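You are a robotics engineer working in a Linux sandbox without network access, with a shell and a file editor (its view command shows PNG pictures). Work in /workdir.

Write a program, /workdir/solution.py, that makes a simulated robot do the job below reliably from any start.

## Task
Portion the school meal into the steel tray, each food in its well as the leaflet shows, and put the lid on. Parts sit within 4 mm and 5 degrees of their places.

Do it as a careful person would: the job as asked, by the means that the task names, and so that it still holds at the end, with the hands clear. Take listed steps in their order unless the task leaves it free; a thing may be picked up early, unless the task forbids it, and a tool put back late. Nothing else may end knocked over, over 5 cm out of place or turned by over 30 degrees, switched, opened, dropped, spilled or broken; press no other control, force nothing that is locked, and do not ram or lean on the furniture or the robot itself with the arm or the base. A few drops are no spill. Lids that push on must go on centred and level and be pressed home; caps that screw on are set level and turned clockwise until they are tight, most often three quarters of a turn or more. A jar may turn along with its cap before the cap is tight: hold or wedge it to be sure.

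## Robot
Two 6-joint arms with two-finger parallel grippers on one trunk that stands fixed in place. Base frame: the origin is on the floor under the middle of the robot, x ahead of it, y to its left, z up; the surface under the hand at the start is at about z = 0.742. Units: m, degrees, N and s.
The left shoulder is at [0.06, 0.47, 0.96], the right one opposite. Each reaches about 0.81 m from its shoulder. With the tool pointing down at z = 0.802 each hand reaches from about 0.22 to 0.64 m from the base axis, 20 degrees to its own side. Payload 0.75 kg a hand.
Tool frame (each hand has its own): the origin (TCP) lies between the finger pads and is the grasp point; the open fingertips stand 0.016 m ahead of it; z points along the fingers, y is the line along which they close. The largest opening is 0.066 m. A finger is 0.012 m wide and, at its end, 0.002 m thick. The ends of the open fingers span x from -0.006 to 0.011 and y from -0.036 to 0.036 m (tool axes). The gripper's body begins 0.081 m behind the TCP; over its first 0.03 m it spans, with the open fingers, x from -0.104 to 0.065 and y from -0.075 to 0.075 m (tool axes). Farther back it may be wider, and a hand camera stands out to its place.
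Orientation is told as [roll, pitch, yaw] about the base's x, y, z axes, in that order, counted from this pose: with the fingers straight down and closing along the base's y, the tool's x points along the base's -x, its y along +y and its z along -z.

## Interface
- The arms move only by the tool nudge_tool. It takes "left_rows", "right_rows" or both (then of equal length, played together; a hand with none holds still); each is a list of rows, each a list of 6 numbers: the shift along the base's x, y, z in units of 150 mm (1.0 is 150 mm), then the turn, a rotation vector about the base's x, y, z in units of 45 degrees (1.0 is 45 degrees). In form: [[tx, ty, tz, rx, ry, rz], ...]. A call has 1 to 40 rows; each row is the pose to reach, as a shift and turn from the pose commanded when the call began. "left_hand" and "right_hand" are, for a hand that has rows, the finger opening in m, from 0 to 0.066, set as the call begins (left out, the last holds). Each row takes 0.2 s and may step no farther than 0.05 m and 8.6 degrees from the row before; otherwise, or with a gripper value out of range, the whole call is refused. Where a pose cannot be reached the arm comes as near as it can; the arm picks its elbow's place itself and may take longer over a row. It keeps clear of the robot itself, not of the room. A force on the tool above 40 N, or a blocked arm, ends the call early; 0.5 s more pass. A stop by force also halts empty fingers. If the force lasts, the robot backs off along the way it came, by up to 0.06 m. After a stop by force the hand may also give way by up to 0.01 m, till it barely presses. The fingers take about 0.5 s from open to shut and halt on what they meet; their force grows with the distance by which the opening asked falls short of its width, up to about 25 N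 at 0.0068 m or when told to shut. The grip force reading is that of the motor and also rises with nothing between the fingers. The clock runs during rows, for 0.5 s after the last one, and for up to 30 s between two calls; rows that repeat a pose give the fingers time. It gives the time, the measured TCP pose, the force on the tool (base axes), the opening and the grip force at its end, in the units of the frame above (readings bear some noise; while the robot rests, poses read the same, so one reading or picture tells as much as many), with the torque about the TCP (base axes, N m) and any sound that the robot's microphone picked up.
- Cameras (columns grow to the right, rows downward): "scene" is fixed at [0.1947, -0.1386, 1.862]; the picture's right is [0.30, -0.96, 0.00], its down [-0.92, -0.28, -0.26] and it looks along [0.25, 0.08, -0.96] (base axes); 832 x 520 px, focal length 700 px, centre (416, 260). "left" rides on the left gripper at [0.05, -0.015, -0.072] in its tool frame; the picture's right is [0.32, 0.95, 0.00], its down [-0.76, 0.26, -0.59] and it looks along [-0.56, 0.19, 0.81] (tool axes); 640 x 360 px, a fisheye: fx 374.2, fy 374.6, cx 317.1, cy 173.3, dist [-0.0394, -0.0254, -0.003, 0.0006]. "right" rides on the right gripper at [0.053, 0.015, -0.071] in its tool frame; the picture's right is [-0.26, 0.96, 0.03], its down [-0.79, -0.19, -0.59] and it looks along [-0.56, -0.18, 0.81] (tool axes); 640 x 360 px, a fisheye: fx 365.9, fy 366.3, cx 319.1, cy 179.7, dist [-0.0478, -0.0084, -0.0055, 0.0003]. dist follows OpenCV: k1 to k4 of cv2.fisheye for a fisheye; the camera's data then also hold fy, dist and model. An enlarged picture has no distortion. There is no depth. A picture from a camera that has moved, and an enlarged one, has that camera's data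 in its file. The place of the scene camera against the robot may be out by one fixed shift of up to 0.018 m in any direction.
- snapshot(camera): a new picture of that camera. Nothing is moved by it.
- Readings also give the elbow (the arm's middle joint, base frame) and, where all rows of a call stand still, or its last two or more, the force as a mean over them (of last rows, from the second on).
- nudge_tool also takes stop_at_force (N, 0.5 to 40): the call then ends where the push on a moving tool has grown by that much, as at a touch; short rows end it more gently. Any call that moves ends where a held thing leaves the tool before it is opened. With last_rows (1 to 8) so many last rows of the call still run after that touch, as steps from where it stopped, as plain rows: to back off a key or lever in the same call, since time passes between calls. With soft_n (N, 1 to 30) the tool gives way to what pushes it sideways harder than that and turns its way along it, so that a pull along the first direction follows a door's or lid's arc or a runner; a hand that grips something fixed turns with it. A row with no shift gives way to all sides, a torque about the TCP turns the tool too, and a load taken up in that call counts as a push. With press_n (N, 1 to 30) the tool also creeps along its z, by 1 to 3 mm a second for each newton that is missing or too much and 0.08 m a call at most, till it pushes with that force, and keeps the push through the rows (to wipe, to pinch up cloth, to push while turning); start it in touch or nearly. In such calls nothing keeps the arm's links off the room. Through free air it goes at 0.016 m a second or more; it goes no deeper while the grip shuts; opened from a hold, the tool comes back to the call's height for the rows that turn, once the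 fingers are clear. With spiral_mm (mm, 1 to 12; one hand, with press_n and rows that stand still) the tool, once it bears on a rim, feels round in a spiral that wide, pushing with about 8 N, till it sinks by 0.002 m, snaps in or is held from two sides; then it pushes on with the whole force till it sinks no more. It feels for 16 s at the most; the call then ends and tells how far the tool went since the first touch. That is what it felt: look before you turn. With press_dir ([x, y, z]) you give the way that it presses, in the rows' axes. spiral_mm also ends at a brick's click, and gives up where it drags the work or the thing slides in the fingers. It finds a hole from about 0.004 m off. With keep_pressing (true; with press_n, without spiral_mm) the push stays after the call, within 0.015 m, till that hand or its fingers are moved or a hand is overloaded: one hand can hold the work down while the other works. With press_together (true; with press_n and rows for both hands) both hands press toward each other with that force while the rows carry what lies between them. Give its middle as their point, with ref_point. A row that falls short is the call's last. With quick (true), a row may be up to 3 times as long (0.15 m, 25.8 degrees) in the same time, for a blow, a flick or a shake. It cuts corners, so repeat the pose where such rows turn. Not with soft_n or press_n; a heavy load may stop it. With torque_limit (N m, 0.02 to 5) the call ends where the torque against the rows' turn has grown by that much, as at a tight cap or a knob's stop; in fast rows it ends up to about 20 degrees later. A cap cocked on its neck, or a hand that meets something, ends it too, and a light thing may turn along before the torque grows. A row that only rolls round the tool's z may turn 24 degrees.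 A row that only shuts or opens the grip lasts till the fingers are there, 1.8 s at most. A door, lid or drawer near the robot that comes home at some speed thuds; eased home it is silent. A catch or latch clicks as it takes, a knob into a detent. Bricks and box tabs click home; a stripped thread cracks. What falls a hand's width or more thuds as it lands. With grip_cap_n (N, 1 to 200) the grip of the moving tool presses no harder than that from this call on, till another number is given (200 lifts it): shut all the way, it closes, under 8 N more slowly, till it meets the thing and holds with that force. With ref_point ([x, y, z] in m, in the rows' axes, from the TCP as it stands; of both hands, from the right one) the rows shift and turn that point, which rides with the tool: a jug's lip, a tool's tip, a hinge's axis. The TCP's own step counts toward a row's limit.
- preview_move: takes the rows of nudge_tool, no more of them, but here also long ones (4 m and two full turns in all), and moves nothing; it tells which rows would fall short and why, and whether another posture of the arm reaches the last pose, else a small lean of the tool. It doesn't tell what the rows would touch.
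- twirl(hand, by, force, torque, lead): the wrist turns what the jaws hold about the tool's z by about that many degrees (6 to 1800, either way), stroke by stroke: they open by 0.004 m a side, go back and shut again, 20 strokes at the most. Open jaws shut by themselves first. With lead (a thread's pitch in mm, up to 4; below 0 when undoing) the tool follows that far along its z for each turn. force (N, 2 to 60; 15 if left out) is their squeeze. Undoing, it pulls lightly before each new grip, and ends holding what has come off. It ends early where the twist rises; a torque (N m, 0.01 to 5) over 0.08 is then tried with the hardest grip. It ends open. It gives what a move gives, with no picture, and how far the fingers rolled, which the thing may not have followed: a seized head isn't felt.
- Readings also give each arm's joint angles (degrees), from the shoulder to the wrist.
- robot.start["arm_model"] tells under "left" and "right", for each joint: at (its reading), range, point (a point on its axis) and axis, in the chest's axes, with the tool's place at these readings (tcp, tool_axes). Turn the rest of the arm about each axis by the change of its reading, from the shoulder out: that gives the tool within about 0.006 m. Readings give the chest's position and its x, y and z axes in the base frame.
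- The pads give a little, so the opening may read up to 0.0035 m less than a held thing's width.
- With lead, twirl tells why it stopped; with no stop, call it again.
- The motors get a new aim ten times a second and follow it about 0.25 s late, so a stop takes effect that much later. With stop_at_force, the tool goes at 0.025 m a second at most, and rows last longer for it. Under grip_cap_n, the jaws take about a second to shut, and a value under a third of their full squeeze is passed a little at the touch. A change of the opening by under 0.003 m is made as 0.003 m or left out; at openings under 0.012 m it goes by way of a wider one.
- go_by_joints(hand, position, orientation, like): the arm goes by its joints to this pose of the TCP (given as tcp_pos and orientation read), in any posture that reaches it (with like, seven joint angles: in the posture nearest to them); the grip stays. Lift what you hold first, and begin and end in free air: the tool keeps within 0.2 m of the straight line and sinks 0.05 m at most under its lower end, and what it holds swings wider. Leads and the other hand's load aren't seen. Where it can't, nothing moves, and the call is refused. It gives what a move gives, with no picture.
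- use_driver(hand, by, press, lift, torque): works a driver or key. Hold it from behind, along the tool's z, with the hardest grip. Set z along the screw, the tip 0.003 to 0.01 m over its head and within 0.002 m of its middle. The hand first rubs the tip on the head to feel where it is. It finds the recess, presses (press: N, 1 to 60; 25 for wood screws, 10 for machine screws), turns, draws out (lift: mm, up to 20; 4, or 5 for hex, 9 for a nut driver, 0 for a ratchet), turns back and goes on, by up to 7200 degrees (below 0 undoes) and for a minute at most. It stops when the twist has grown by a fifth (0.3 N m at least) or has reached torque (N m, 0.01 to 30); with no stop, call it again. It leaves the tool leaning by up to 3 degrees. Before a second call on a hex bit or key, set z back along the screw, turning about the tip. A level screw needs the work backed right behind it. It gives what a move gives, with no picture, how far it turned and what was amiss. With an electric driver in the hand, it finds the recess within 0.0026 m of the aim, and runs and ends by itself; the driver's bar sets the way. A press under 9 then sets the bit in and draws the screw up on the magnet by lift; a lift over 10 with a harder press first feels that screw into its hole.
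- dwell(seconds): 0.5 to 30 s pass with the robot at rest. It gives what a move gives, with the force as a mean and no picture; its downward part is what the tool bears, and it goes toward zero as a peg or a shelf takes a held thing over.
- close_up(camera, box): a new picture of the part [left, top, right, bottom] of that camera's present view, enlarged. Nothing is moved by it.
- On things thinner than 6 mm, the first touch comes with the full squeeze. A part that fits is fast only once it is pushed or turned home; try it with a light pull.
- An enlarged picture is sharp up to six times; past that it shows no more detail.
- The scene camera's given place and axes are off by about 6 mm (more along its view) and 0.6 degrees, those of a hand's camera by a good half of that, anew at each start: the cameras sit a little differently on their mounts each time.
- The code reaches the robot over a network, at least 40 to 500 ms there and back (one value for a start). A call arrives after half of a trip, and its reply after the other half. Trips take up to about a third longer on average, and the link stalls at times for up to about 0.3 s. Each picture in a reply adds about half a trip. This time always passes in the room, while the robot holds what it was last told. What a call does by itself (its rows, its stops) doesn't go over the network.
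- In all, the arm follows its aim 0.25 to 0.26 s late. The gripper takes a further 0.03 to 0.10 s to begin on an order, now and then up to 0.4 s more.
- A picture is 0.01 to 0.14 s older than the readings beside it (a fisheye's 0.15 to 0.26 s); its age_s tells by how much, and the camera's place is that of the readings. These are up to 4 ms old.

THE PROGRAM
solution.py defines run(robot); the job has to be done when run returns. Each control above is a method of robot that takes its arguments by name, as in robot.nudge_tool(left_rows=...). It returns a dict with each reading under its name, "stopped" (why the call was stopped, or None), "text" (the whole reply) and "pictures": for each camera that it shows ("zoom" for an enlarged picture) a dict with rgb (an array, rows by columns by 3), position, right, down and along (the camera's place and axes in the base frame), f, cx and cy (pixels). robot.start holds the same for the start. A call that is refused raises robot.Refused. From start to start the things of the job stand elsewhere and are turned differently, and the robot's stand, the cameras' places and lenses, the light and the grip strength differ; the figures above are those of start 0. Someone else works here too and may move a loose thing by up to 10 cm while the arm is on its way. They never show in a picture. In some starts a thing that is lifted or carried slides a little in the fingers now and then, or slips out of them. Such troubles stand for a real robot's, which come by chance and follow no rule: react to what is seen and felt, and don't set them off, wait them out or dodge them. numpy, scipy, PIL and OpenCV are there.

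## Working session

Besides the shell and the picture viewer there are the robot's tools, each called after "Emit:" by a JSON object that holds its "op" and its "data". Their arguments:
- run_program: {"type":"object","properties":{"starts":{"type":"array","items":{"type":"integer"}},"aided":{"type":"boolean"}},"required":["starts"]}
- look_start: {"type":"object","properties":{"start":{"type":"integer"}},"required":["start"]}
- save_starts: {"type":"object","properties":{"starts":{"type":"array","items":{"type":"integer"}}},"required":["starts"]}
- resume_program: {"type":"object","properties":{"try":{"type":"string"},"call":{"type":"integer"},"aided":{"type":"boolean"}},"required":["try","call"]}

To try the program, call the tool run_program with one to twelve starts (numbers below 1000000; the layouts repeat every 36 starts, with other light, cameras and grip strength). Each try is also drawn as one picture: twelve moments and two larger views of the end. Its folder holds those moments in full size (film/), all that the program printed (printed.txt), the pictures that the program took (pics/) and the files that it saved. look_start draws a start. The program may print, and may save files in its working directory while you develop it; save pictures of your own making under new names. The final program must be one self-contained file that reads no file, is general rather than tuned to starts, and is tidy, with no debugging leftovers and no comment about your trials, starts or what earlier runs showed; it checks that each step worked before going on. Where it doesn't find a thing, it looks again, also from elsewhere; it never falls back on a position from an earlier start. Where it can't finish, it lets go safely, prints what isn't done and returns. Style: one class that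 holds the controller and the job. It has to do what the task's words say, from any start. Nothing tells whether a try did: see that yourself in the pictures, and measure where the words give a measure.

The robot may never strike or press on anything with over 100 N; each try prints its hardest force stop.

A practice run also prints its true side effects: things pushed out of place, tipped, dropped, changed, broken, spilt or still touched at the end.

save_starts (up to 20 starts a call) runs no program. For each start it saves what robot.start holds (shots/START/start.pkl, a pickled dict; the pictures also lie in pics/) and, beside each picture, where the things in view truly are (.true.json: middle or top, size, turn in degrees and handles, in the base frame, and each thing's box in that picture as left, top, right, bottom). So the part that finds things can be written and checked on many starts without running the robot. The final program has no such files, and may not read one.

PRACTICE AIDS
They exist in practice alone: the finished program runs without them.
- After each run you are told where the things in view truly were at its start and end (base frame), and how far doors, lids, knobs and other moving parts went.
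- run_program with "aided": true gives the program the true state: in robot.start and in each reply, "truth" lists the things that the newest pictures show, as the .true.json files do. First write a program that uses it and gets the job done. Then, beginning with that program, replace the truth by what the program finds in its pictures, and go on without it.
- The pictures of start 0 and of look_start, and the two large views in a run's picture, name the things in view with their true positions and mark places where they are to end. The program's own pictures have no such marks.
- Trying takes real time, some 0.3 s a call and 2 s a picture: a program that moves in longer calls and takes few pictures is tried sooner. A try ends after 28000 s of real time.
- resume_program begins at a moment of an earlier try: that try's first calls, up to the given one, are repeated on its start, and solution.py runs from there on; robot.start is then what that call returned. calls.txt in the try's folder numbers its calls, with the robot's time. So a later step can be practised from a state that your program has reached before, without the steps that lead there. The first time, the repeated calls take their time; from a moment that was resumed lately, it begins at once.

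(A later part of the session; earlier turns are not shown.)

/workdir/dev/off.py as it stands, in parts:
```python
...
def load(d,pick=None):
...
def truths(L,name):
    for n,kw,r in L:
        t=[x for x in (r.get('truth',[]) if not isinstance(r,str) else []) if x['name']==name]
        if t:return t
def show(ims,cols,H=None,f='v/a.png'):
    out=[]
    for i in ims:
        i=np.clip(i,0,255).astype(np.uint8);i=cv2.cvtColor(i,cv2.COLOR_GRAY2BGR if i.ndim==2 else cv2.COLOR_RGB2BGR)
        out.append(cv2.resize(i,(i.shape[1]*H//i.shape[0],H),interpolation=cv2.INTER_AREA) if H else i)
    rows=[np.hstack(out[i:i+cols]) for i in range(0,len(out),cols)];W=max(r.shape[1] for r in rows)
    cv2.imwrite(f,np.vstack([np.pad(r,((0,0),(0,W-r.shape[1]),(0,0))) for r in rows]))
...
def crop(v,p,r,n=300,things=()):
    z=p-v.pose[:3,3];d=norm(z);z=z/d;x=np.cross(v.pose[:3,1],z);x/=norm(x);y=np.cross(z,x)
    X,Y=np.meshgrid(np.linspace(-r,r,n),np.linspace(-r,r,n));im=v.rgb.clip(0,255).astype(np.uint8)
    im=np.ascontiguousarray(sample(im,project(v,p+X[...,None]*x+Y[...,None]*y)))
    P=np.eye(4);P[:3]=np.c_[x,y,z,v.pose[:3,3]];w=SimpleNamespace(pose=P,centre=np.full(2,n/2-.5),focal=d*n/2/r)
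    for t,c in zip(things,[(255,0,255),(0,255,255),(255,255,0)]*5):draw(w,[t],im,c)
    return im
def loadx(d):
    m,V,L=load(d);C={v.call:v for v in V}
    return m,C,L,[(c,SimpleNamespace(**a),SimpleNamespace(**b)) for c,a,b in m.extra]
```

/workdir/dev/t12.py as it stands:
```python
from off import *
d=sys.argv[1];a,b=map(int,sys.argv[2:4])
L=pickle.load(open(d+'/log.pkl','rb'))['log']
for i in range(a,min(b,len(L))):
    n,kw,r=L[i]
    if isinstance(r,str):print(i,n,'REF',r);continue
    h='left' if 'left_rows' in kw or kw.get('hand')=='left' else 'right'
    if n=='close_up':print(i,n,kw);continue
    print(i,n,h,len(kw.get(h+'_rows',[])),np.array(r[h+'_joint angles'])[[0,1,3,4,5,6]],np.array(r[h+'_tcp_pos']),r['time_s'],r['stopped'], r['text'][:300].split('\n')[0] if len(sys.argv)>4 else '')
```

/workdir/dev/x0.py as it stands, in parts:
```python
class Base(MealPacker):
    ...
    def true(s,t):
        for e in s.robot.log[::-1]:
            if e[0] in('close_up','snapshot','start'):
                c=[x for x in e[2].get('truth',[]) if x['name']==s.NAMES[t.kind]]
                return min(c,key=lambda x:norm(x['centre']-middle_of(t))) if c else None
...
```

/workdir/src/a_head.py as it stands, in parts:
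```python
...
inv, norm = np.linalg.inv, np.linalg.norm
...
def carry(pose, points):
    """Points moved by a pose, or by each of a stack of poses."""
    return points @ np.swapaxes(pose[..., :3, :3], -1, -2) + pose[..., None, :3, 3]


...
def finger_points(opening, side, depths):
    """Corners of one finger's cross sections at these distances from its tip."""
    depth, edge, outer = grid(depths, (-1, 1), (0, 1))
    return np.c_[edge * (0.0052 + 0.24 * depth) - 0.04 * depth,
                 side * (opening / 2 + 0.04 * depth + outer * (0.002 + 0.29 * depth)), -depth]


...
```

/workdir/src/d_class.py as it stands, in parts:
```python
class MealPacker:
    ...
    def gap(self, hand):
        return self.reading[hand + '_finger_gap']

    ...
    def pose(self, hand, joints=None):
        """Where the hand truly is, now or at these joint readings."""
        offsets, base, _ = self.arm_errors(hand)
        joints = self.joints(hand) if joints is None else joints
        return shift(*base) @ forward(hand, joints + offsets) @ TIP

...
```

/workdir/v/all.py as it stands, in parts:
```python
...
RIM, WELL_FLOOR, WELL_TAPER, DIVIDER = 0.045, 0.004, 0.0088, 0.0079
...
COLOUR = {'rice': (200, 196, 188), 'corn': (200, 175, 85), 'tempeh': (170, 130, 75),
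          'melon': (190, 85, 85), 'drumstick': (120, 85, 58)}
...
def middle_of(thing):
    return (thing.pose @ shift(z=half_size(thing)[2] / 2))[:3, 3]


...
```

Emit:
{"op": "run_program", "data": {"starts": [3,7,14], "aided": true}}

```text
start 3: the program ran to its end; ended at 407 s after 136 calls; force stops 0; side effects: none; picture: runs/021_start3/film.png
truly, at the start (base frame, m): school meal tray middle [0.589, -0.205, 0.766], turned 7.0 degrees; rice round middle [0.346, 0.169, 0.767], turned -84.0 degrees; rice round middle [0.353, 0.057, 0.767], turned -65.0 degrees; rice round middle [0.462, 0.016, 0.767], turned 8.0 degrees; tempeh block middle [0.454, 0.156, 0.757], turned -166.0 degrees; tempeh block middle [0.436, 0.089, 0.757], turned -114.0 degrees; fried drumstick middle [0.55, 0.165, 0.763], turned 114.0 degrees; corn cob piece middle [0.368, -0.023, 0.766], turned 179.0 degrees; watermelon piece middle [0.538, 0.027, 0.76], turned 112.0 degrees; school meal tray lid middle [0.534, -0.544, 0.798], turned 113.0 degrees; serving pan middle [0.447, 0.084, 0.756], turned -82.0 degrees; lid stand middle [0.548, -0.519, 0.77], turned -63.0 degrees; serving glove box middle [0.784, 0.235, 0.774], turned -129.0 degrees
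truly, at the end (base frame, m): school meal tray middle [0.53, -0.222, 0.766], turned 8.0 degrees; rice round middle [0.346, 0.169, 0.767], turned -84.0 degrees; rice round middle [0.353, 0.057, 0.767], turned -65.0 degrees; rice round middle [0.462, 0.016, 0.767], turned 8.0 degrees; tempeh block middle [0.454, 0.156, 0.757], turned -166.0 degrees; tempeh block middle [0.436, 0.089, 0.757], turned -114.0 degrees; fried drumstick middle [0.55, 0.165, 0.763], turned 114.0 degrees; corn cob piece middle [0.368, -0.023, 0.766], turned 179.0 degrees; watermelon piece middle [0.538, 0.027, 0.76], turned 112.0 degrees; school meal tray lid middle [0.532, -0.223, 0.79], turned -172.0 degrees
51 [140, 419, 0, 40, array([ 8., 11.]), 50]
51 slide tray right 0.9986 [-60.0, -15.0, 0.0, 0.0, 0.0, 0.0] [0.0, 0.0076, 0.0279]
57 pinch 0.009 [14.0, 6.4, -0.4]
58 slid 0.009 [8.9, 3.8, 0.4]
67   see tray m0.80 s2.90 [0.4, -2.0, 1.2, 0.0, 0.0, 0.1] true [1.3, -3.0, 0.0, 0.0, 0.0, 1.0]
67 [6, 550, 0, 6, array([ 8., 11.]), 15]
75   see lid m0.84 s2.89 [-0.6, -0.4, -1.2, 0.0, 0.0, -0.0] true [-2.6, 0.8, 1.0, 0.0, 0.0, -0.3]
75 under 8.2417 26.0 None [-0.04, 0.1041] 15 0 True [18, 8] [18, 8]
81 before [-0.1, -1.0, 0.7, 0.1, -0.0, -0.1]
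82 under 19.612 5.6364 95.6364 [-0.1409, 0.04] 0 0 False [18, 8] [30, 14]
89 before [-0.3, 0.6, -1.3, -0.0, 0.2, 0.2]
90 under 8.9741 1.8182 1.0909 [-0.1409, 0.0] 0 180 True [18, 8] [30, 14]
97 before [0.0, -0.6, -1.1, -0.0, 0.1, -0.2]
98 under 8.9741 1.4545 1.4545 [-0.1409, 0.0] 0 180 True [18, 8] [30, 14]
102 shut 0.009 24.2 [-3.2, 4.1, -0.2, 0.7, -0.1, 0.3]
104 lifted [-319.4, 40.9, 91.9, 11.0, 0.0, -76.0] tray [-0.0, -0.0, 0.0, 0.0, 0.0, 0.0] held [-2.0, -2.4, -1.7, 11.9, 11.0, -1.6] [2.8, -0.7, -8.0] 
108 over [11.3, -5.6, 90.9, 17.0, 0.0, -1.0] tray [-0.0, -0.0, 0.0, 0.0, 0.0, 0.0] held [0.5, -5.6, -1.5, 17.8, 17.0, -0.8] [-7.0, 0.3, 1.1] 
115 down [11.9, -1.7, 74.9, 16.0, 0.0, -1.0] tray [-0.0, -0.0, 0.0, 0.0, 0.0, 0.0] held [-0.4, -0.5, 0.5, 17.0, 16.0, -0.8] [-6.8, 0.5, 3.4] 
118 hooked [7.1, 0.0, 74.9, 16.0, -0.0, 0.0] tray [-0.0, -0.0, 0.0, 0.0, 0.0, 0.0] held [0.3, -0.1, 0.0, 16.8, 16.0, -0.1] [-5.2, 2.1, 2.9] 
120 open [4.1, 0.4, 59.9, 9.0, 0.0, -1.0] tray [-0.0, -0.0, 0.0, 0.0, 0.0, 0.0] [-5.4, 0.8, 0.3] 
122 low [2.8, -1.4, 49.9, 5.0, -0.0, 0.0] tray [-0.0, -0.0, 0.0, 0.0, 0.0, 0.0] [9.0, -0.1, -5.3] 
124 out [-1.3, -1.8, 38.9, 0.0, -0.0, 0.0] tray [-0.0, -0.0, 0.0, 0.0, 0.0, 0.0] [-6.8, 2.4, 2.0] 
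136 end [-1.3, -1.8, 38.9, 0.0, -0.0, 0.0] tray [-0.0, -0.0, 0.0, 0.0, 0.0, 0.0] [4.2, -3.4, 2.4]

start 7: the program ran to its end; ended at 288 s after 113 calls; force stops 0; side effects: none; picture: runs/021_start7/film.png
truly, at the start (base frame, m): school meal tray middle [0.517, -0.205, 0.758], turned 134.0 degrees; rice round middle [0.392, 0.268, 0.757], turned 95.0 degrees; rice round middle [0.386, 0.187, 0.757], turned 119.0 degrees; rice round middle [0.41, 0.104, 0.757], turned 135.0 degrees; tempeh block middle [0.464, 0.235, 0.747], turned -176.0 degrees; tempeh block middle [0.502, 0.184, 0.747], turned -166.0 degrees; fried drumstick middle [0.591, 0.227, 0.754], turned -39.0 degrees; corn cob piece middle [0.47, 0.089, 0.756], turned -12.0 degrees; watermelon piece middle [0.564, 0.121, 0.75], turned -81.0 degrees; school meal tray lid middle [0.514, -0.45, 0.79], turned 151.0 degrees; serving pan middle [0.489, 0.175, 0.745], turned -87.0 degrees
truly, at the end (base frame, m): school meal tray middle [0.472, -0.146, 0.758], turned 125.0 degrees; rice round middle [0.392, 0.268, 0.757], turned 95.0 degrees; rice round middle [0.386, 0.187, 0.757], turned 119.0 degrees; rice round middle [0.41, 0.104, 0.757], turned 135.0 degrees; tempeh block middle [0.464, 0.235, 0.747], turned -176.0 degrees; tempeh block middle [0.502, 0.184, 0.747], turned -166.0 degrees; fried drumstick middle [0.591, 0.227, 0.754], turned -39.0 degrees; corn cob piece middle [0.47, 0.089, 0.756], turned -12.0 degrees; watermelon piece middle [0.564, 0.121, 0.75], turned -81.0 degrees; school meal tray lid middle [0.47, -0.147, 0.782], turned 125.0 degrees
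51 [97, 179, 1, 51, array([14., 27.]), 73]
51 slide tray right 1.7827 [-45.0, 60.0, 0.0, 0.0, 0.0, -10.0] [0.0, 0.008, 0.0294]
56 pinch 0.0092 [2.1, 2.4, 0.4]
57 slid 0.0092 [3.9, 3.0, 0.4]
66   see tray m0.82 s2.98 [0.1, -0.7, -1.1, 0.0, 0.0, 0.6] true [-0.4, -1.3, 0.0, 0.0, 0.0, 1.0]
66 [12, 157, 0, 12, array([11., 26.]), 32]
74   see lid m0.89 s2.96 [-0.2, 0.5, 0.3, 0.0, 0.0, -0.2] true [0.4, 1.8, -2.4, 0.0, 0.0, -0.2]
74 under 11.0159 30.0 None [-0.1492, -0.06] 15 0 False [18, 8] [18, 8]
79 before [-0.7, -0.0, -1.7, -0.1, 0.1, -0.0]
80 under 11.0159 0.7273 0.7273 [-0.1492, -0.06] 15 0 False [18, 8] [18, 8]
84 shut 0.0091 33.0 [1.5, -1.8, 3.4, 0.4, -0.5, -0.1]
86 lifted [142.3, 267.8, 94.8, 11.0, 0.0, 26.0] tray [0.0, -0.0, 0.0, 0.0, 0.0, -0.0] held [0.6, 3.9, -4.0, 11.3, 11.0, 0.1] [5.5, -3.9, -6.8] 
90 over [-5.9, -3.2, 75.8, 11.0, 0.0, -1.0] tray [0.0, -0.0, 0.0, 0.0, 0.0, -0.0] held [0.6, 2.9, -4.4, 12.0, 11.0, -0.6] [2.5, -0.3, -0.6] 
96 down [-8.6, -0.1, 64.8, 10.0, 0.0, 0.0] tray [0.0, -0.0, 0.0, 0.0, 0.0, -0.0] held [-0.0, 0.5, 0.3, 11.0, 10.0, 0.2] [-2.4, -1.2, 3.8] 
99 hooked [-1.4, -0.2, 64.8, 10.0, 0.0, 0.0] tray [0.0, -0.0, 0.0, 0.0, 0.0, -0.0] held [-0.4, 0.6, 1.0, 10.9, 10.0, -0.1] [-2.3, 0.2, -0.9] 
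101 open [0.0, 0.0, 50.8, 5.0, 0.0, 0.0] tray [0.0, -0.0, 0.0, 0.0, 0.0, -0.0] [-3.4, -0.8, 3.8] 
103 low [0.8, -0.6, 48.8, 4.0, 0.0, 0.0] tray [0.0, -0.0, 0.0, 0.0, 0.0, -0.0] [0.8, -0.8, -3.2] 
105 out [2.2, -0.3, 39.8, 0.0, 0.0, 0.0] tray [0.0, -0.0, 0.0, 0.0, 0.0, -0.0] [3.1, 2.5, 2.7] 
113 end [2.2, -0.3, 39.8, 0.0, 0.0, 0.0] tray [0.0, -0.0, 0.0, 0.0, 0.0, -0.0] [3.9, -4.5, 4.2]

start 14: the program ran to its end; ended at 364 s after 132 calls; force stops 0; side effects: none; picture: runs/021_start14/film.png
truly, at the start (base frame, m): school meal tray middle [0.675, -0.159, 0.761], turned -113.0 degrees; rice round middle [0.3, 0.173, 0.761], turned -146.0 degrees; rice round middle [0.367, 0.084, 0.761], turned -120.0 degrees; rice round middle [0.401, 0.007, 0.761], turned -169.0 degrees; tempeh block middle [0.386, 0.229, 0.751], turned 66.0 degrees; tempeh block middle [0.448, 0.139, 0.751], turned -36.0 degrees; fried drumstick middle [0.494, 0.261, 0.758], turned 161.0 degrees; corn cob piece middle [0.467, 0.068, 0.76], turned 175.0 degrees; watermelon piece middle [0.56, 0.138, 0.755], turned 32.0 degrees; school meal tray lid middle [0.753, -0.369, 0.794], turned -38.0 degrees; serving pan middle [0.428, 0.145, 0.75], turned -56.0 degrees
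truly, at the end (base frame, m): school meal tray middle [0.555, -0.267, 0.761], turned -20.0 degrees; rice round middle [0.3, 0.173, 0.761], turned -146.0 degrees; rice round middle [0.367, 0.084, 0.761], turned -120.0 degrees; rice round middle [0.401, 0.007, 0.761], turned -169.0 degrees; tempeh block middle [0.386, 0.229, 0.751], turned 66.0 degrees; tempeh block middle [0.448, 0.139, 0.751], turned -36.0 degrees; fried drumstick middle [0.494, 0.261, 0.758], turned 161.0 degrees; corn cob piece middle [0.467, 0.068, 0.76], turned 175.0 degrees; watermelon piece middle [0.56, 0.138, 0.755], turned 32.0 degrees; school meal tray lid middle [0.622, -0.213, 0.793], turned -10.0 degrees
51 [1356, 110, 0, 109, array([4., 7.]), 145]
51 slide tray right 61.0794 [-120.0, -30.0, 0.0, 0.0, 0.0, 70.0] [0.0, -0.0992, 0.0294]
57 pinch 0.014 [9.3, 5.0, -2.1]
58 slid 0.0143 [-4.9, -0.1, 4.8]
68   see tray m0.79 s2.80 [3.8, 0.2, 4.8, 0.0, 0.0, -0.9] true [6.2, 0.3, 0.0, 0.0, 0.0, -1.0]
68 [300, 265, 0, 105, array([3., 6.]), 110]
68 slide tray right 2.0253 [0.0, 15.0, 0.0, 0.0, 0.0, 20.0] [0.0, 0.0079, 0.0291]
72 pinch 0.0095 [2.8, 2.4, 3.6]
73 slid 0.0095 [-13.6, -8.7, -0.4]
82   see tray m0.79 s2.80 [-0.0, -2.1, -2.3, 0.0, 0.0, -0.5] true [-1.1, -2.0, 0.0, 0.0, 0.0, 0.0]
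82 [59, 227, 0, 59, array([3., 6.]), 63]
90   see lid m0.84 s2.90 [-0.8, -0.3, -0.6, 0.0, 0.0, -0.5] true [-1.1, -1.2, 1.8, 1.0, 0.0, -0.2]
90 under 2.4807 30.0 None [-0.1485, 0.0] 0 180 True [18, 8] [18, 8]
96 before [-0.4, -0.1, -0.5, -0.1, -0.0, 0.0]
97 under 2.4807 0.0 0.0 [-0.1485, 0.0] 0 180 True [18, 8] [18, 8]
101 shut 0.0105 32.8 [-2.0, -0.3, -0.9, 0.9, -0.1, -0.0]
103 lifted [-98.2, -253.9, 87.6, 10.0, 0.0, -14.0] tray [0.0, 0.0, 0.0, 0.0, 0.0, 0.0] held [-2.2, -1.9, -4.7, 11.9, 10.0, -0.0] [9.5, -3.3, -9.1] 
106 over [6.0, 3.8, 72.6, 11.0, 0.0, 1.0] tray [0.0, 0.0, 0.0, 0.0, 0.0, 0.0] held [-0.1, 0.2, -5.0, 11.9, 11.0, 0.9] [5.7, -0.3, -7.1] 
113 down [9.7, -2.2, 63.6, 10.0, 0.0, 0.0] tray [0.0, 0.0, 0.0, 0.0, 0.0, 0.0] held [0.4, -0.8, -0.3, 11.1, 10.0, 0.0] [-5.1, -0.8, 2.7] 
115 hooked [2.6, -1.0, 63.6, 10.0, 0.0, 0.0] tray [0.0, 0.0, 0.0, 0.0, 0.0, 0.0] held [0.1, -0.3, -0.1, 10.7, 10.0, 0.3] [3.5, 0.9, -2.3] 
117 open [0.4, -0.9, 50.6, 4.0, 0.0, -1.0] tray [0.0, 0.0, 0.0, 0.0, 0.0, 0.0] [4.0, 0.4, -2.3] 
119 low [-1.0, -2.6, 49.6, 4.0, 0.0, 0.0] tray [0.0, 0.0, 0.0, 0.0, 0.0, 0.0] [-2.1, -0.3, -3.4] 
121 out [-23.4, -1.6, 45.6, 2.0, 0.0, 0.0] tray [-9.0, -19.0, 0.0, 0.0, 0.0, 0.0] [4.6, 1.8, -6.4] 
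132 end [-9.5, -72.1, 47.6, 5.0, 0.0, 14.0] tray [-5.0, -92.0, 0.0, 0.0, 0.0, 4.0] [3.9, -4.2, 3.5]
```

```bash
cd /workdir/dev && python t12.py runs/021_start14 110 128 && cat > t13.py <<'E'
from off import *
m,C,L,X=loadx(sys.argv[1])
ims=[]
for c in map(int,sys.argv[4:]):
    im=C[c].rgb.clip(0,255).astype(np.uint8).copy();cv2.putText(im,str(c),(4,30),0,1,(255,255,0),2);ims.append(im)
show(ims,int(sys.argv[2]),int(sys.argv[3]))
E
python t13.py runs/021_start14 3 330 97 106 115 117 119 121
```

```text
110 nudge_tool right 3 [  4.9  41.2 113.3 -70.6 -69.8 -71.7] [ 0.5  -0.26  0.84] 309.1 None 
111 nudge_tool right 3 [  4.9  41.2 113.3 -70.6 -69.8 -71.7] [ 0.5  -0.25  0.84] 310.3 None 
112 nudge_tool right 6 [  4.8  44.3 111.9 -69.8 -70.6 -73.5] [ 0.5  -0.26  0.82] 312.1 None 
113 close_up {'camera': 'scene', 'box': [276, 134, 677, 385]}
114 nudge_tool right 3 [  4.1  44.3 113.  -69.8 -71.5 -74.7] [ 0.5  -0.26  0.82] 313.4 None 
115 close_up {'camera': 'scene', 'box': [276, 134, 677, 385]}
116 nudge_tool right 4 [  4.   44.3 113.1 -70.2 -71.7 -74.7] [ 0.5  -0.26  0.82] 315.3 None 
117 close_up {'camera': 'scene', 'box': [276, 134, 677, 385]}
118 nudge_tool right 10 [  3.9  40.4 112.8 -77.  -61.8 -69.1] [ 0.5  -0.27  0.82] 318.0 None 
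119 close_up {'camera': 'scene', 'box': [276, 134, 677, 385]}
120 nudge_tool right 14 [ -2.9  38.6 117.8 -82.2 -64.8 -71.5] [ 0.48 -0.31  0.81] 321.5 None 
121 close_up {'camera': 'scene', 'box': [276, 134, 677, 385]}
122 nudge_tool right 25 [ -0.4  -8.4  93.1 -82.  -65.6 -71.8] [ 0.45 -0.29  1.33] 327.3 None 
123 nudge_tool right 20 [ -0.2  -8.5  93.   -0.2 -25.5   0.2] [ 0.54 -0.47  1.4 ] 331.8 None 
124 go_by_joints right 0 [ 0.  -7.7 93.4 -0.6 24.6  0.6] [ 0.57 -0.47  1.22] 333.6 None 
125 nudge_tool right 20 [  0.   -8.2  93.4   1.3 106.  127.1] [ 0.34 -0.47  1.09] 338.2 None 
126 nudge_tool right 35 [ 27.8  39.2  29.7   1.4 107.  127.8] [ 0.53 -0.22  1.06] 345.8 None 
127 close_up {'camera': 'right', 'box': [129, 0, 555, 24]}
```

View /workdir/v/a.png

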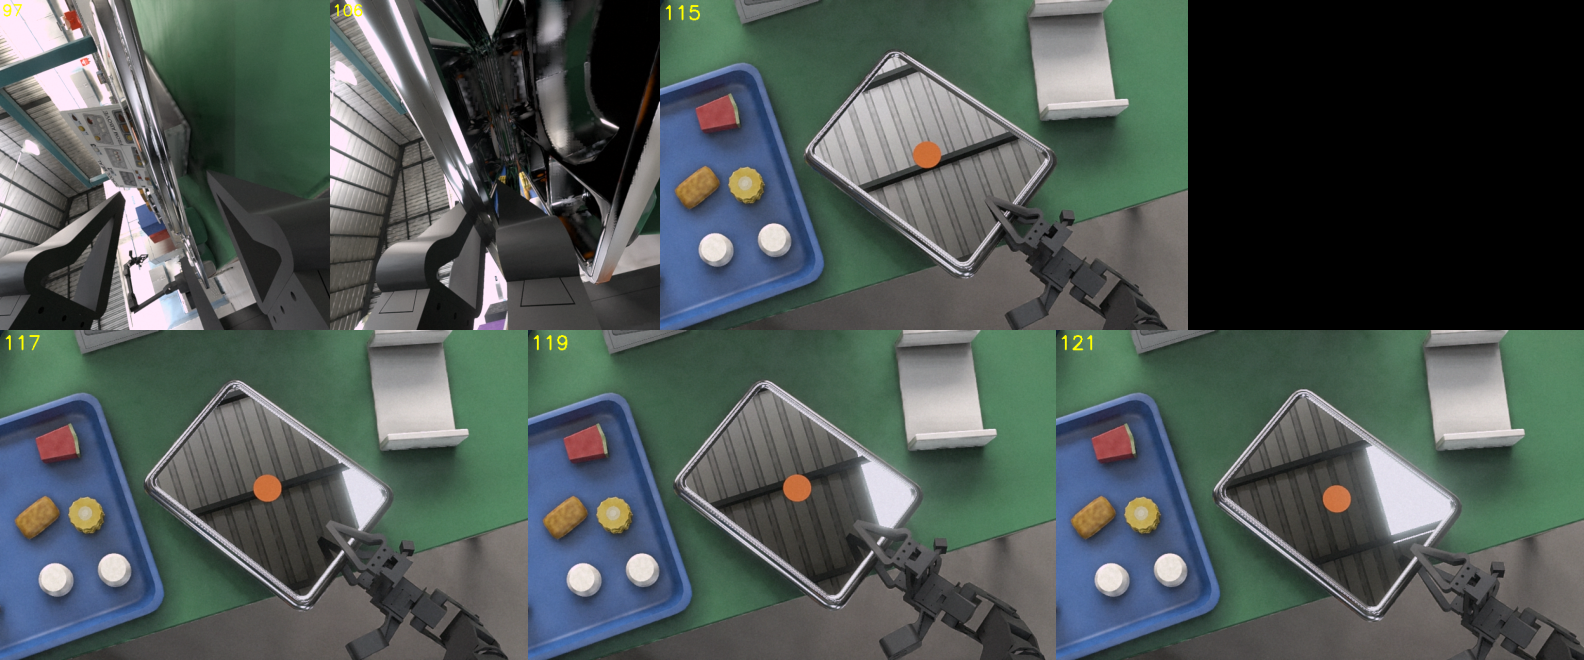

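```bash
cd /workdir/dev && cat > t14.py <<'E'
from off import *
for d,cs in (('runs/021_start14',(114,116,118,120)),('runs/021_start7',(98,100,102,104)),('runs/021_start3',(117,119,121,123))):
    m,C,L,X=loadx(d);tray=[x for x in X if x[2].kind=='tray'][-1][2];lid=[x for x in X if x[2].kind=='lid'][-1][2]
    t=truths(L,'school meal tray')[0];l=truths(L,'school meal tray lid')[0];print(t,l)
    print('tray z',[(round(x[k].pose[2,3],4),round(x[k].scale,4)) for x in X for k in (1,2)],t['foot_top_z'],m.errors[21:24]*1000)
    for c in cs:
        m.reading=L[c][2];P=inv(tray.pose)@m.pose('right');pts=[carry(P,finger_points(m.gap('right'),s,[dd])) for s in(-1,1) for dd in (0,.03,.06)]
        print(c,np.sort([1000*(p[:,2].min()-RIM*tray.scale) for p in pts])[:3],m.reading['right_contact_force'])
E
python t14.py
```

```text
{'name': 'school meal tray', 'centre': [0.675, -0.159, 0.761], 'size': [0.21, 0.288, 0.045], 'yaw': -113.0, 'tilt': 0, 'foot_top_z': [0.739, 0.784]} {'name': 'school meal tray lid', 'centre': [0.753, -0.369, 0.794], 'size': [0.221, 0.298, 0.015], 'yaw': -38.0, 'tilt': 0, 'foot_top_z': [0.787, 0.802]}
tray z [(np.float64(0.7335), np.float64(1.0125)), (np.float64(0.7384), np.float64(1.0038)), (np.float64(0.7384), np.float64(1.0038)), (np.float64(0.736), np.float64(1.0073)), (np.float64(0.7839), np.float64(1.0073)), (np.float64(0.7832), np.float64(1.0102))] [0.739, 0.784] [ 0.87 -0.88  4.99]
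114 [31.95 37.72 43.5 ] [3.5, 0.9, -2.3]
116 [ 4.01  9.8  15.59] [4.0, 0.4, -2.3]
118 [5.72 6.23 6.74] [-2.1, -0.3, -3.4]
120 [5.31 5.55 5.79] [4.6, 1.8, -6.4]
{'name': 'school meal tray', 'centre': [0.517, -0.205, 0.758], 'size': [0.211, 0.289, 0.045], 'yaw': 134.0, 'tilt': 0, 'foot_top_z': [0.735, 0.78]} {'name': 'school meal tray lid', 'centre': [0.514, -0.45, 0.79], 'size': [0.222, 0.3, 0.015], 'yaw': 151.0, 'tilt': 0, 'foot_top_z': [0.783, 0.798]}
tray z [(np.float64(0.7295), np.float64(1.0135)), (np.float64(0.7284), np.float64(1.0162)), (np.float64(0.7785), np.float64(1.0162)), (np.float64(0.7789), np.float64(1.0152))] [0.735, 0.78] [-0.16 -2.3   0.96]
98 [30.69 36.94 43.19] [-2.3, 0.2, -0.9]
100 [ 3.58  9.95 16.33] [-3.4, -0.8, 3.8]
102 [4.17 4.52 4.87] [0.8, -0.8, -3.2]
104 [4.45 4.66 4.86] [3.1, 2.5, 2.7]
{'name': 'school meal tray', 'centre': [0.589, -0.205, 0.766], 'size': [0.2, 0.274, 0.043], 'yaw': 7.0, 'tilt': 0, 'foot_top_z': [0.745, 0.788]} {'name': 'school meal tray lid', 'centre': [0.534, -0.544, 0.798], 'size': [0.21, 0.284, 0.014], 'yaw': 113.0, 'tilt': 0, 'foot_top_z': [0.79, 0.805]}
tray z [(np.float64(0.74), np.float64(0.9611)), (np.float64(0.7412), np.float64(0.9589)), (np.float64(0.7872), np.float64(0.9589)), (np.float64(0.7859), np.float64(0.9586))] [0.745, 0.788] [0.88 1.54 1.29]
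117 [57.3  59.77 62.24] [-5.2, 2.1, 2.9]
119 [27.59 29.9  32.21] [-5.4, 0.8, 0.3]
121 [ 3.63  9.99 16.36] [9.0, -0.1, -5.3]
123 [ 4.91 11.26 17.62] [-6.8, 2.4, 2.0]
```

```bash
cd /workdir && ls shots/5 shots/5/pics && python - <<'E'
import json,pickle
d=json.load(open('shots/5/pics/000_scene.true.json'))
print(type(d));print(d if isinstance(d,dict) else d[:2])
import glob
for s in range(36):
    T={}
    for f in glob.glob(f'shots/{s}/pics/*.true.json'):
        d=json.load(open(f));d=d if isinstance(d,list) else d['things']
        for t in d:T[(t['name'],tuple(t['centre']))]=t
    print(s,len(T),end='; ')
print([k[0] for k in T])
E
```

```text
shots/5:
pics
start.pkl

shots/5/pics:
000_left.json
000_left.png
000_left.true.json
000_right.json
000_right.png
000_right.true.json
000_scene.json
000_scene.png
000_scene.true.json
<class 'dict'>
{'time_s': 0.0, 'things': [{'name': 'school meal tray', 'centre': [0.375, -0.369, 0.771], 'size': [0.215, 0.295, 0.046], 'yaw': -145.0, 'tilt': 0, 'foot_top_z': [0.748, 0.794], 'box': [334, 219, 541, 417]}, {'name': 'rice round', 'centre': [0.406, 0.072, 0.771], 'size': [0.046, 0.046, 0.038], 'yaw': -120.0, 'tilt': 0, 'foot_top_z': [0.752, 0.79], 'box': [156, 249, 191, 282]}, {'name': 'rice round', 'centre': [0.369, 0.021, 0.771], 'size': [0.046, 0.046, 0.038], 'yaw': 148.0, 'tilt': 0, 'foot_top_z': [0.752, 0.79], 'box': [182, 274, 216, 307]}, {'name': 'rice round', 'centre': [0.333, -0.069, 0.771], 'size': [0.046, 0.046, 0.038], 'yaw': 22.0, 'tilt': 0, 'foot_top_z': [0.752, 0.79], 'box': [234, 302, 268, 336]}, {'name': 'tempeh block', 'centre': [0.489, 0.043, 0.761], 'size': [0.064, 0.04, 0.017], 'yaw': -53.0, 'tilt': 0, 'foot_top_z': [0.752, 0.769], 'box': [185, 208, 227, 241]}, {'name': 'tempeh block', 'centre': [0.463, -0.037, 0.761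], 'size': [0.064, 0.04, 0.017], 'yaw': -170.0, 'tilt': 0, 'foot_top_z': [0.752, 0.769], 'box': [237, 226, 263, 262]}, {'name': 'fried drumstick', 'centre': [0.604, -0.023, 0.767], 'size': [0.07, 0.048, 0.031], 'yaw': 74.0, 'tilt': 0, 'foot_top_z': [0.752, 0.783], 'box': [240, 156, 280, 185]}, {'name': 'corn cob piece', 'centre': [0.427, -0.112, 0.77], 'size': [0.049, 0.046, 0.036], 'yaw': 130.0, 'tilt': 0, 'foot_top_z': [0.752, 0.788], 'box': [273, 249, 308, 285]}, {'name': 'watermelon piece', 'centre': [0.545, -0.095, 0.764], 'size': [0.049, 0.061, 0.024], 'yaw': 78.0, 'tilt': 0, 'foot_top_z': [0.752, 0.776], 'box': [277, 182, 308, 218]}, {'name': 'school meal tray lid', 'centre': [0.318, -0.631, 0.805], 'size': [0.226, 0.306, 0.016], 'yaw': -2.0, 'tilt': 0, 'foot_top_z': [0.797, 0.813], 'box': [514, 284, 734, 463]}, {'name': 'serving pan', 'centre': [0.476, -0.028, 0.759], 'size': [0.305, 0.319, 0.021], 'yaw': -107.0, 'tilt': 0, 'foot_top_z': [0.748, 0.769], 'box': [114, 128, 323, 358]}]}
0 11; 1 11; 2 11; 3 13; 4 13; 5 11; 6 12; 7 11; 8 12; 9 11; 10 11; 11 12; 12 11; 13 11; 14 11; 15 11; 16 11; 17 12; 18 11; 19 11; 20 11; 21 11; 22 11; 23 11; 24 11; 25 12; 26 11; 27 11; 28 11; 29 11; 30 13; 31 12; 32 11; 33 12; 34 11; 35 11; ['school meal tray', 'rice round', 'rice round', 'rice round', 'tempeh block', 'tempeh block', 'fried drumstick', 'corn cob piece', 'watermelon piece', 'school meal tray lid', 'serving pan']
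```

```bash
cd /workdir && sed -n 1,200p runs/017_start1/printed.txt | cut -c1-140 | grep -v down | head -75
```

```text
65 gauge [3.4, 0.0, -1.0, 0.0, 0.0, 0.5] 8
65 == rice right True 1.1558 lean 6 t 163.2
70   see rice m1.00 s1.00 [-1.3, -1.2, -0.0, 0.0, 0.0, 0.0] true [-2.5, -2.0, -3.1, 0.0, 0.0, 0.0]
76 shut 0.0447 0.0416 4.5 [0.6, 0.8, -1.4, 0.1, -0.1, -0.3]
78   see rice m1.00 s0.67 [-1.0, -0.5, -1.3, 1.0, 0.6, -0.0] true [-1.8, -0.8, -2.1, 0.0, 0.0, 0.0]
81   see rice m0.67 s0.65 [0.9, 0.2, -0.9, -0.1, -0.5, 0.0] true [1.5, 1.9, -2.1, 1.0, 0.0, 0.0]
93   see rice m0.28 s1.00 [2.8, -0.4, 0.0, 0.0, 0.0, 0.0] true [1.4, 0.1, 0.7, 0.0, 0.0, 0.0]
95   see tray m0.81 s0.86 [0.4, 0.3, 0.0, 0.0, 0.0, -0.1] true [0.0, -0.0, 0.0, 0.0, 0.0, 0.0]
95   see rice m0.45 s1.00 [2.0, -0.7, 0.0, 0.0, 0.0, 0.0] true [1.4, 0.1, 0.7, 0.0, 0.0, 0.0]
95 == rice left False 12.0288 lean 0 t 238.2
100   see rice m0.77 s1.00 [-0.4, -1.0, 0.2, 0.0, 0.0, 0.0] true [-4.5, -2.3, -2.6, 0.0, 0.0, -0.0]
105 shut 0.0447 0.0412 3.3 [-0.6, 0.3, 0.3, 0.3, 0.2, -0.1]
107   see rice m1.00 s0.72 [-0.4, 1.0, 0.0, 0.7, -0.3, -0.0] true [-3.5, -0.3, -2.7, 0.0, 0.0, -0.0]
109   see rice m0.80 s0.72 [-0.1, 0.9, 0.1, 0.4, 0.0, -0.0] true [-1.6, -0.1, -2.7, 0.0, 0.0, -0.0]
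124   see rice m0.65 s1.00 [1.6, 0.0, 0.2, 0.0, 0.0, 0.0] true [-0.4, -0.9, -1.9, 0.0, 0.0, -0.0]
124 == rice right True 0.023 lean 0 t 298.1
129   see rice m0.76 s1.00 [-0.5, -0.0, -0.2, 0.0, 0.0, 0.0] true [-2.0, -1.0, -2.0, 0.0, 0.0, -0.0]
138 shut 0.0447 0.0408 4.2 [1.5, 1.9, 0.4, 0.6, -0.3, 0.2]
140   see rice m0.90 s0.71 [1.4, 1.6, -1.6, -0.1, -0.8, -0.0] true [-1.1, 0.4, -2.1, 0.0, 0.0, -0.0]
142   see rice m0.15 s0.69 [0.1, 0.5, 0.2, -0.1, 0.0, -0.0] true [1.9, 1.8, -1.5, 0.0, 0.0, -0.0]
150   see rice m0.08 s1.00 [-4.3, 2.7, -0.0, 0.0, 0.0, 0.0] true [1.8, 2.1, 0.7, 0.0, 0.0, -0.0]
152   see tray m0.86 s0.86 [0.7, 0.7, 0.0, 0.0, 0.0, -0.2] true [0.0, -0.0, 0.0, 0.0, 0.0, 0.0]
152   see rice m0.26 s1.00 [2.0, 1.5, 0.0, -0.0, -0.0, -0.1] true [1.8, 2.1, 0.7, 0.0, 0.0, -0.0]
152 == rice left False 12.0203 lean 0 t 365.7
157   see rice m0.94 s1.00 [0.0, -1.4, 0.3, 0.0, 0.0, 0.0] true [-4.8, -3.0, -1.5, 0.0, 0.0, 0.0]
164 shut 0.0447 0.0408 3.8 [-0.3, 1.1, -1.0, -0.0, -0.0, 0.0]
166   see rice m1.00 s0.71 [-0.5, 0.8, -0.1, 0.6, -0.1, -0.0] true [-4.4, -1.1, -2.5, 0.0, 0.0, 0.0]
168   see rice m0.71 s0.71 [-0.6, 1.3, -0.1, 0.2, -0.0, -0.0] true [-2.0, 0.4, -2.5, 0.0, 0.0, 0.0]
182   see rice m0.71 s1.00 [0.4, 1.5, 0.2, 0.0, 0.0, 0.0] true [-1.4, 1.0, -1.9, 0.0, 0.0, 0.0]
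182 == rice right True 0.144 lean 0 t 427.4
187   see rice m0.73 s1.00 [-0.3, -0.1, -0.2, 0.0, 0.0, 0.0] true [-1.8, -0.5, -2.1, 0.0, 0.0, 0.0]
196 shut 0.0447 0.0404 4.7 [0.2, 0.6, -0.1, 0.0, -0.0, -0.1]
198   see rice m1.00 s0.68 [0.6, 1.6, -1.8, 0.3, -1.2, -0.0] true [-1.6, 0.1, -2.0, 0.0, 0.0, 0.0]
200   see rice m0.71 s0.66 [2.0, 0.7, 0.4, -0.2, -0.1, -0.0] true [6.0, 4.9, 0.9, 1.0, 0.0, 0.0]
216   see rice m0.35 s0.92 [3.8, 0.5, 0.1, 0.0, 0.0, 0.0] true [3.0, 2.3, 0.7, 0.0, 0.0, 0.0]
218   see tray m0.79 s0.87 [0.6, 0.4, 0.0, 0.0, 0.0, -0.2] true [0.0, -0.0, 0.0, 0.0, 0.0, 0.0]
218   see rice m0.32 s1.00 [3.6, -0.1, 0.0, 0.0, 0.0, 0.0] true [3.0, 2.3, 0.7, 0.0, 0.0, 0.0]
218 == corn right True 1.951 lean 12 t 504.2
220   see corn m0.90 s1.00 [-0.8, -0.2, 0.3, 0.0, 0.0, 0.0] true [-2.3, 0.6, 1.2, 0.0, 0.0, -0.0]
228 shut 0.0462 0.044 5.6 [-0.5, 0.8, 0.8, -0.0, 0.3, -0.0]
230   see corn m0.96 s0.66 [1.4, 0.1, 1.0, -0.3, 0.3, 0.0] true [-0.9, 0.4, 0.8, 0.0, 0.0, 0.0]
233   see corn m0.85 s0.66 [-0.1, -0.9, 1.1, 0.1, 0.2, 0.0] true [0.9, 0.1, 0.9, 0.0, 0.0, 0.0]
243   see corn m0.55 s1.00 [0.4, 0.6, -0.3, 0.0, 0.0, 0.0] true [0.9, -0.0, 0.7, 0.0, 0.0, 0.0]
246   see tray m0.82 s0.89 [0.6, 0.5, 0.0, 0.0, 0.0, -0.1] true [0.0, -0.0, 0.0, 0.0, 0.0, 0.0]
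246   see corn m0.72 s1.00 [2.2, 0.3, 0.0, -0.0, 0.0, 0.5] true [0.9, -0.0, 0.7, 0.0, 0.0, 0.0]
246 == drumstick left False 27.5651 lean 0 t 556.0
251   see drumstick m0.88 s1.00 [-1.1, 0.2, -0.0, 0.0, 0.0, 0.5] true [-3.6, -0.4, -1.9, 0.0, 0.0, 2.0]
260 shut 0.0442 0.0432 4.8 [-1.6, 1.1, -2.5, 0.2, 0.2, 0.3]
262   see drumstick m0.70 s0.79 [-0.0, 0.1, 0.1, -0.2, -0.4, -1.0] true [-2.8, -0.4, -1.2, 0.0, 0.0, 0.4]
264   see drumstick m0.77 s0.78 [0.1, 0.2, -0.1, 0.1, -0.5, -0.7] true [-1.0, -2.9, -2.5, 0.0, 0.0, 0.2]
273   see drumstick m0.78 s1.00 [0.3, -0.2, 0.0, 0.0, 0.0, -0.8] true [-0.7, -3.3, -2.4, 0.0, 0.0, 0.2]
273 == drumstick right True 15.174 lean 0 t 613.7
278   see drumstick m0.69 s1.00 [-0.4, -1.9, -0.3, 0.0, 0.0, 0.4] true [-1.0, -3.0, -2.5, 0.0, 0.0, 1.1]
285 shut 0.0442 0.0424 3.6 [0.8, 1.6, 1.2, 0.1, -0.1, -0.0]
287   see drumstick m0.92 s0.78 [0.1, 0.5, -1.9, -0.1, -0.1, -0.6] true [-1.0, -0.8, -2.1, 0.0, 0.0, 0.7]
289   see drumstick m0.83 s0.78 [0.0, 0.4, -1.5, -0.0, 0.0, -0.4] true [-0.8, 1.0, -1.8, 0.0, 0.0, 1.1]
300   see drumstick m0.67 s1.00 [0.4, 0.9, 0.0, -0.0, -0.0, -2.1] true [0.2, 0.0, 0.2, 0.0, 0.0, 0.0]
302   see tray m0.80 s0.87 [0.9, -0.2, 0.0, 0.0, 0.0, -0.4] true [0.0, -1.0, 0.0, 0.0, 0.0, 0.0]
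302   see drumstick m0.52 s1.00 [0.1, 1.2, 0.0, -0.0, -0.0, -1.1] true [0.2, 0.0, 0.2, 0.0, 0.0, 0.0]
302 == melon left False 13.2626 lean 12 t 674.6
307   see melon m1.00 s1.00 [-0.9, 1.1, 0.8, 0.0, 0.0, 0.5] true [-2.6, 0.3, -1.7, 0.0, 0.0, 0.7]
318 shut 0.0417 0.0404 3.0 [0.4, -0.6, 0.5, -0.2, -0.1, 0.2]
320   see melon m1.00 s0.63 [-0.3, 0.7, 0.2, -0.1, 1.2, -0.5] true [-1.5, 0.2, -2.1, 0.0, 0.0, 0.2]
322   see melon m0.97 s0.63 [-0.5, -0.1, 0.0, -0.9, 0.6, -0.6] true [-0.7, -2.8, -2.6, 0.0, 0.0, 0.2]
337   see melon m1.00 s1.00 [2.0, -0.4, 0.7, 0.0, 0.0, -0.2] true [0.8, -2.1, -1.6, 0.0, 0.0, 0.2]
337 == melon right True 0.1549 lean 0 t 744.8
342   see melon m0.74 s1.00 [-0.5, -2.4, -0.4, -0.0, -0.0, 0.4] true [-1.2, -1.6, -2.3, 0.0, 0.0, 0.5]
349 shut 0.0417 0.04 4.5 [-0.0, -0.9, -0.0, -0.1, -0.1, 0.1]
351   see melon m1.00 s0.81 [0.2, 0.1, -1.5, 0.7, 0.2, 0.2] true [-1.2, -0.7, -1.7, 0.0, 0.0, 0.1]
353   see melon m0.83 s0.81 [-0.0, 0.2, -0.8, 0.8, -0.4, -0.1] true [0.2, 0.6, -1.0, 0.0, 0.0, 0.0]
368   see melon m0.59 s1.00 [4.6, 0.6, -0.3, -0.0, -0.0, -1.4] true [1.0, 0.3, 1.0, 0.0, 0.0, 0.0]
370   see tray m0.79 s0.87 [0.6, -0.2, 0.0, 0.0, 0.0, -0.4] true [0.0, -1.0, 0.0, 0.0, 0.0, 0.0]
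370   see melon m0.68 s1.00 [-0.4, -0.7, 0.0, -0.0, -0.0, -0.1] true [1.0, 0.3, 1.0, 0.0, 0.0, 0.0]
370 == tempeh left False 21.6288 lean 0 t 818.8
375   see tempeh m0.97 s1.00 [-0.2, -0.7, 0.7, 0.0, 0.0, 0.1] true [-4.6, -1.4, 0.7, 0.0, 0.0, 0.7]
```

```bash
cd /workdir/dev && cat > t15.py <<'E'
from off import *
m,C,L,X=loadx(sys.argv[1])
cs=list(map(int,sys.argv[3:]))
ims=[crop(C[c],middle_of(b),.05,260) for c,a,b in X if c in cs and a.kind in COLOUR]
show(ims,int(sys.argv[2]))
E
python t15.py runs/017_start1 6 70 78 81 93 95 140 142 150 152 200 216 218
```

```text
(no output)
```

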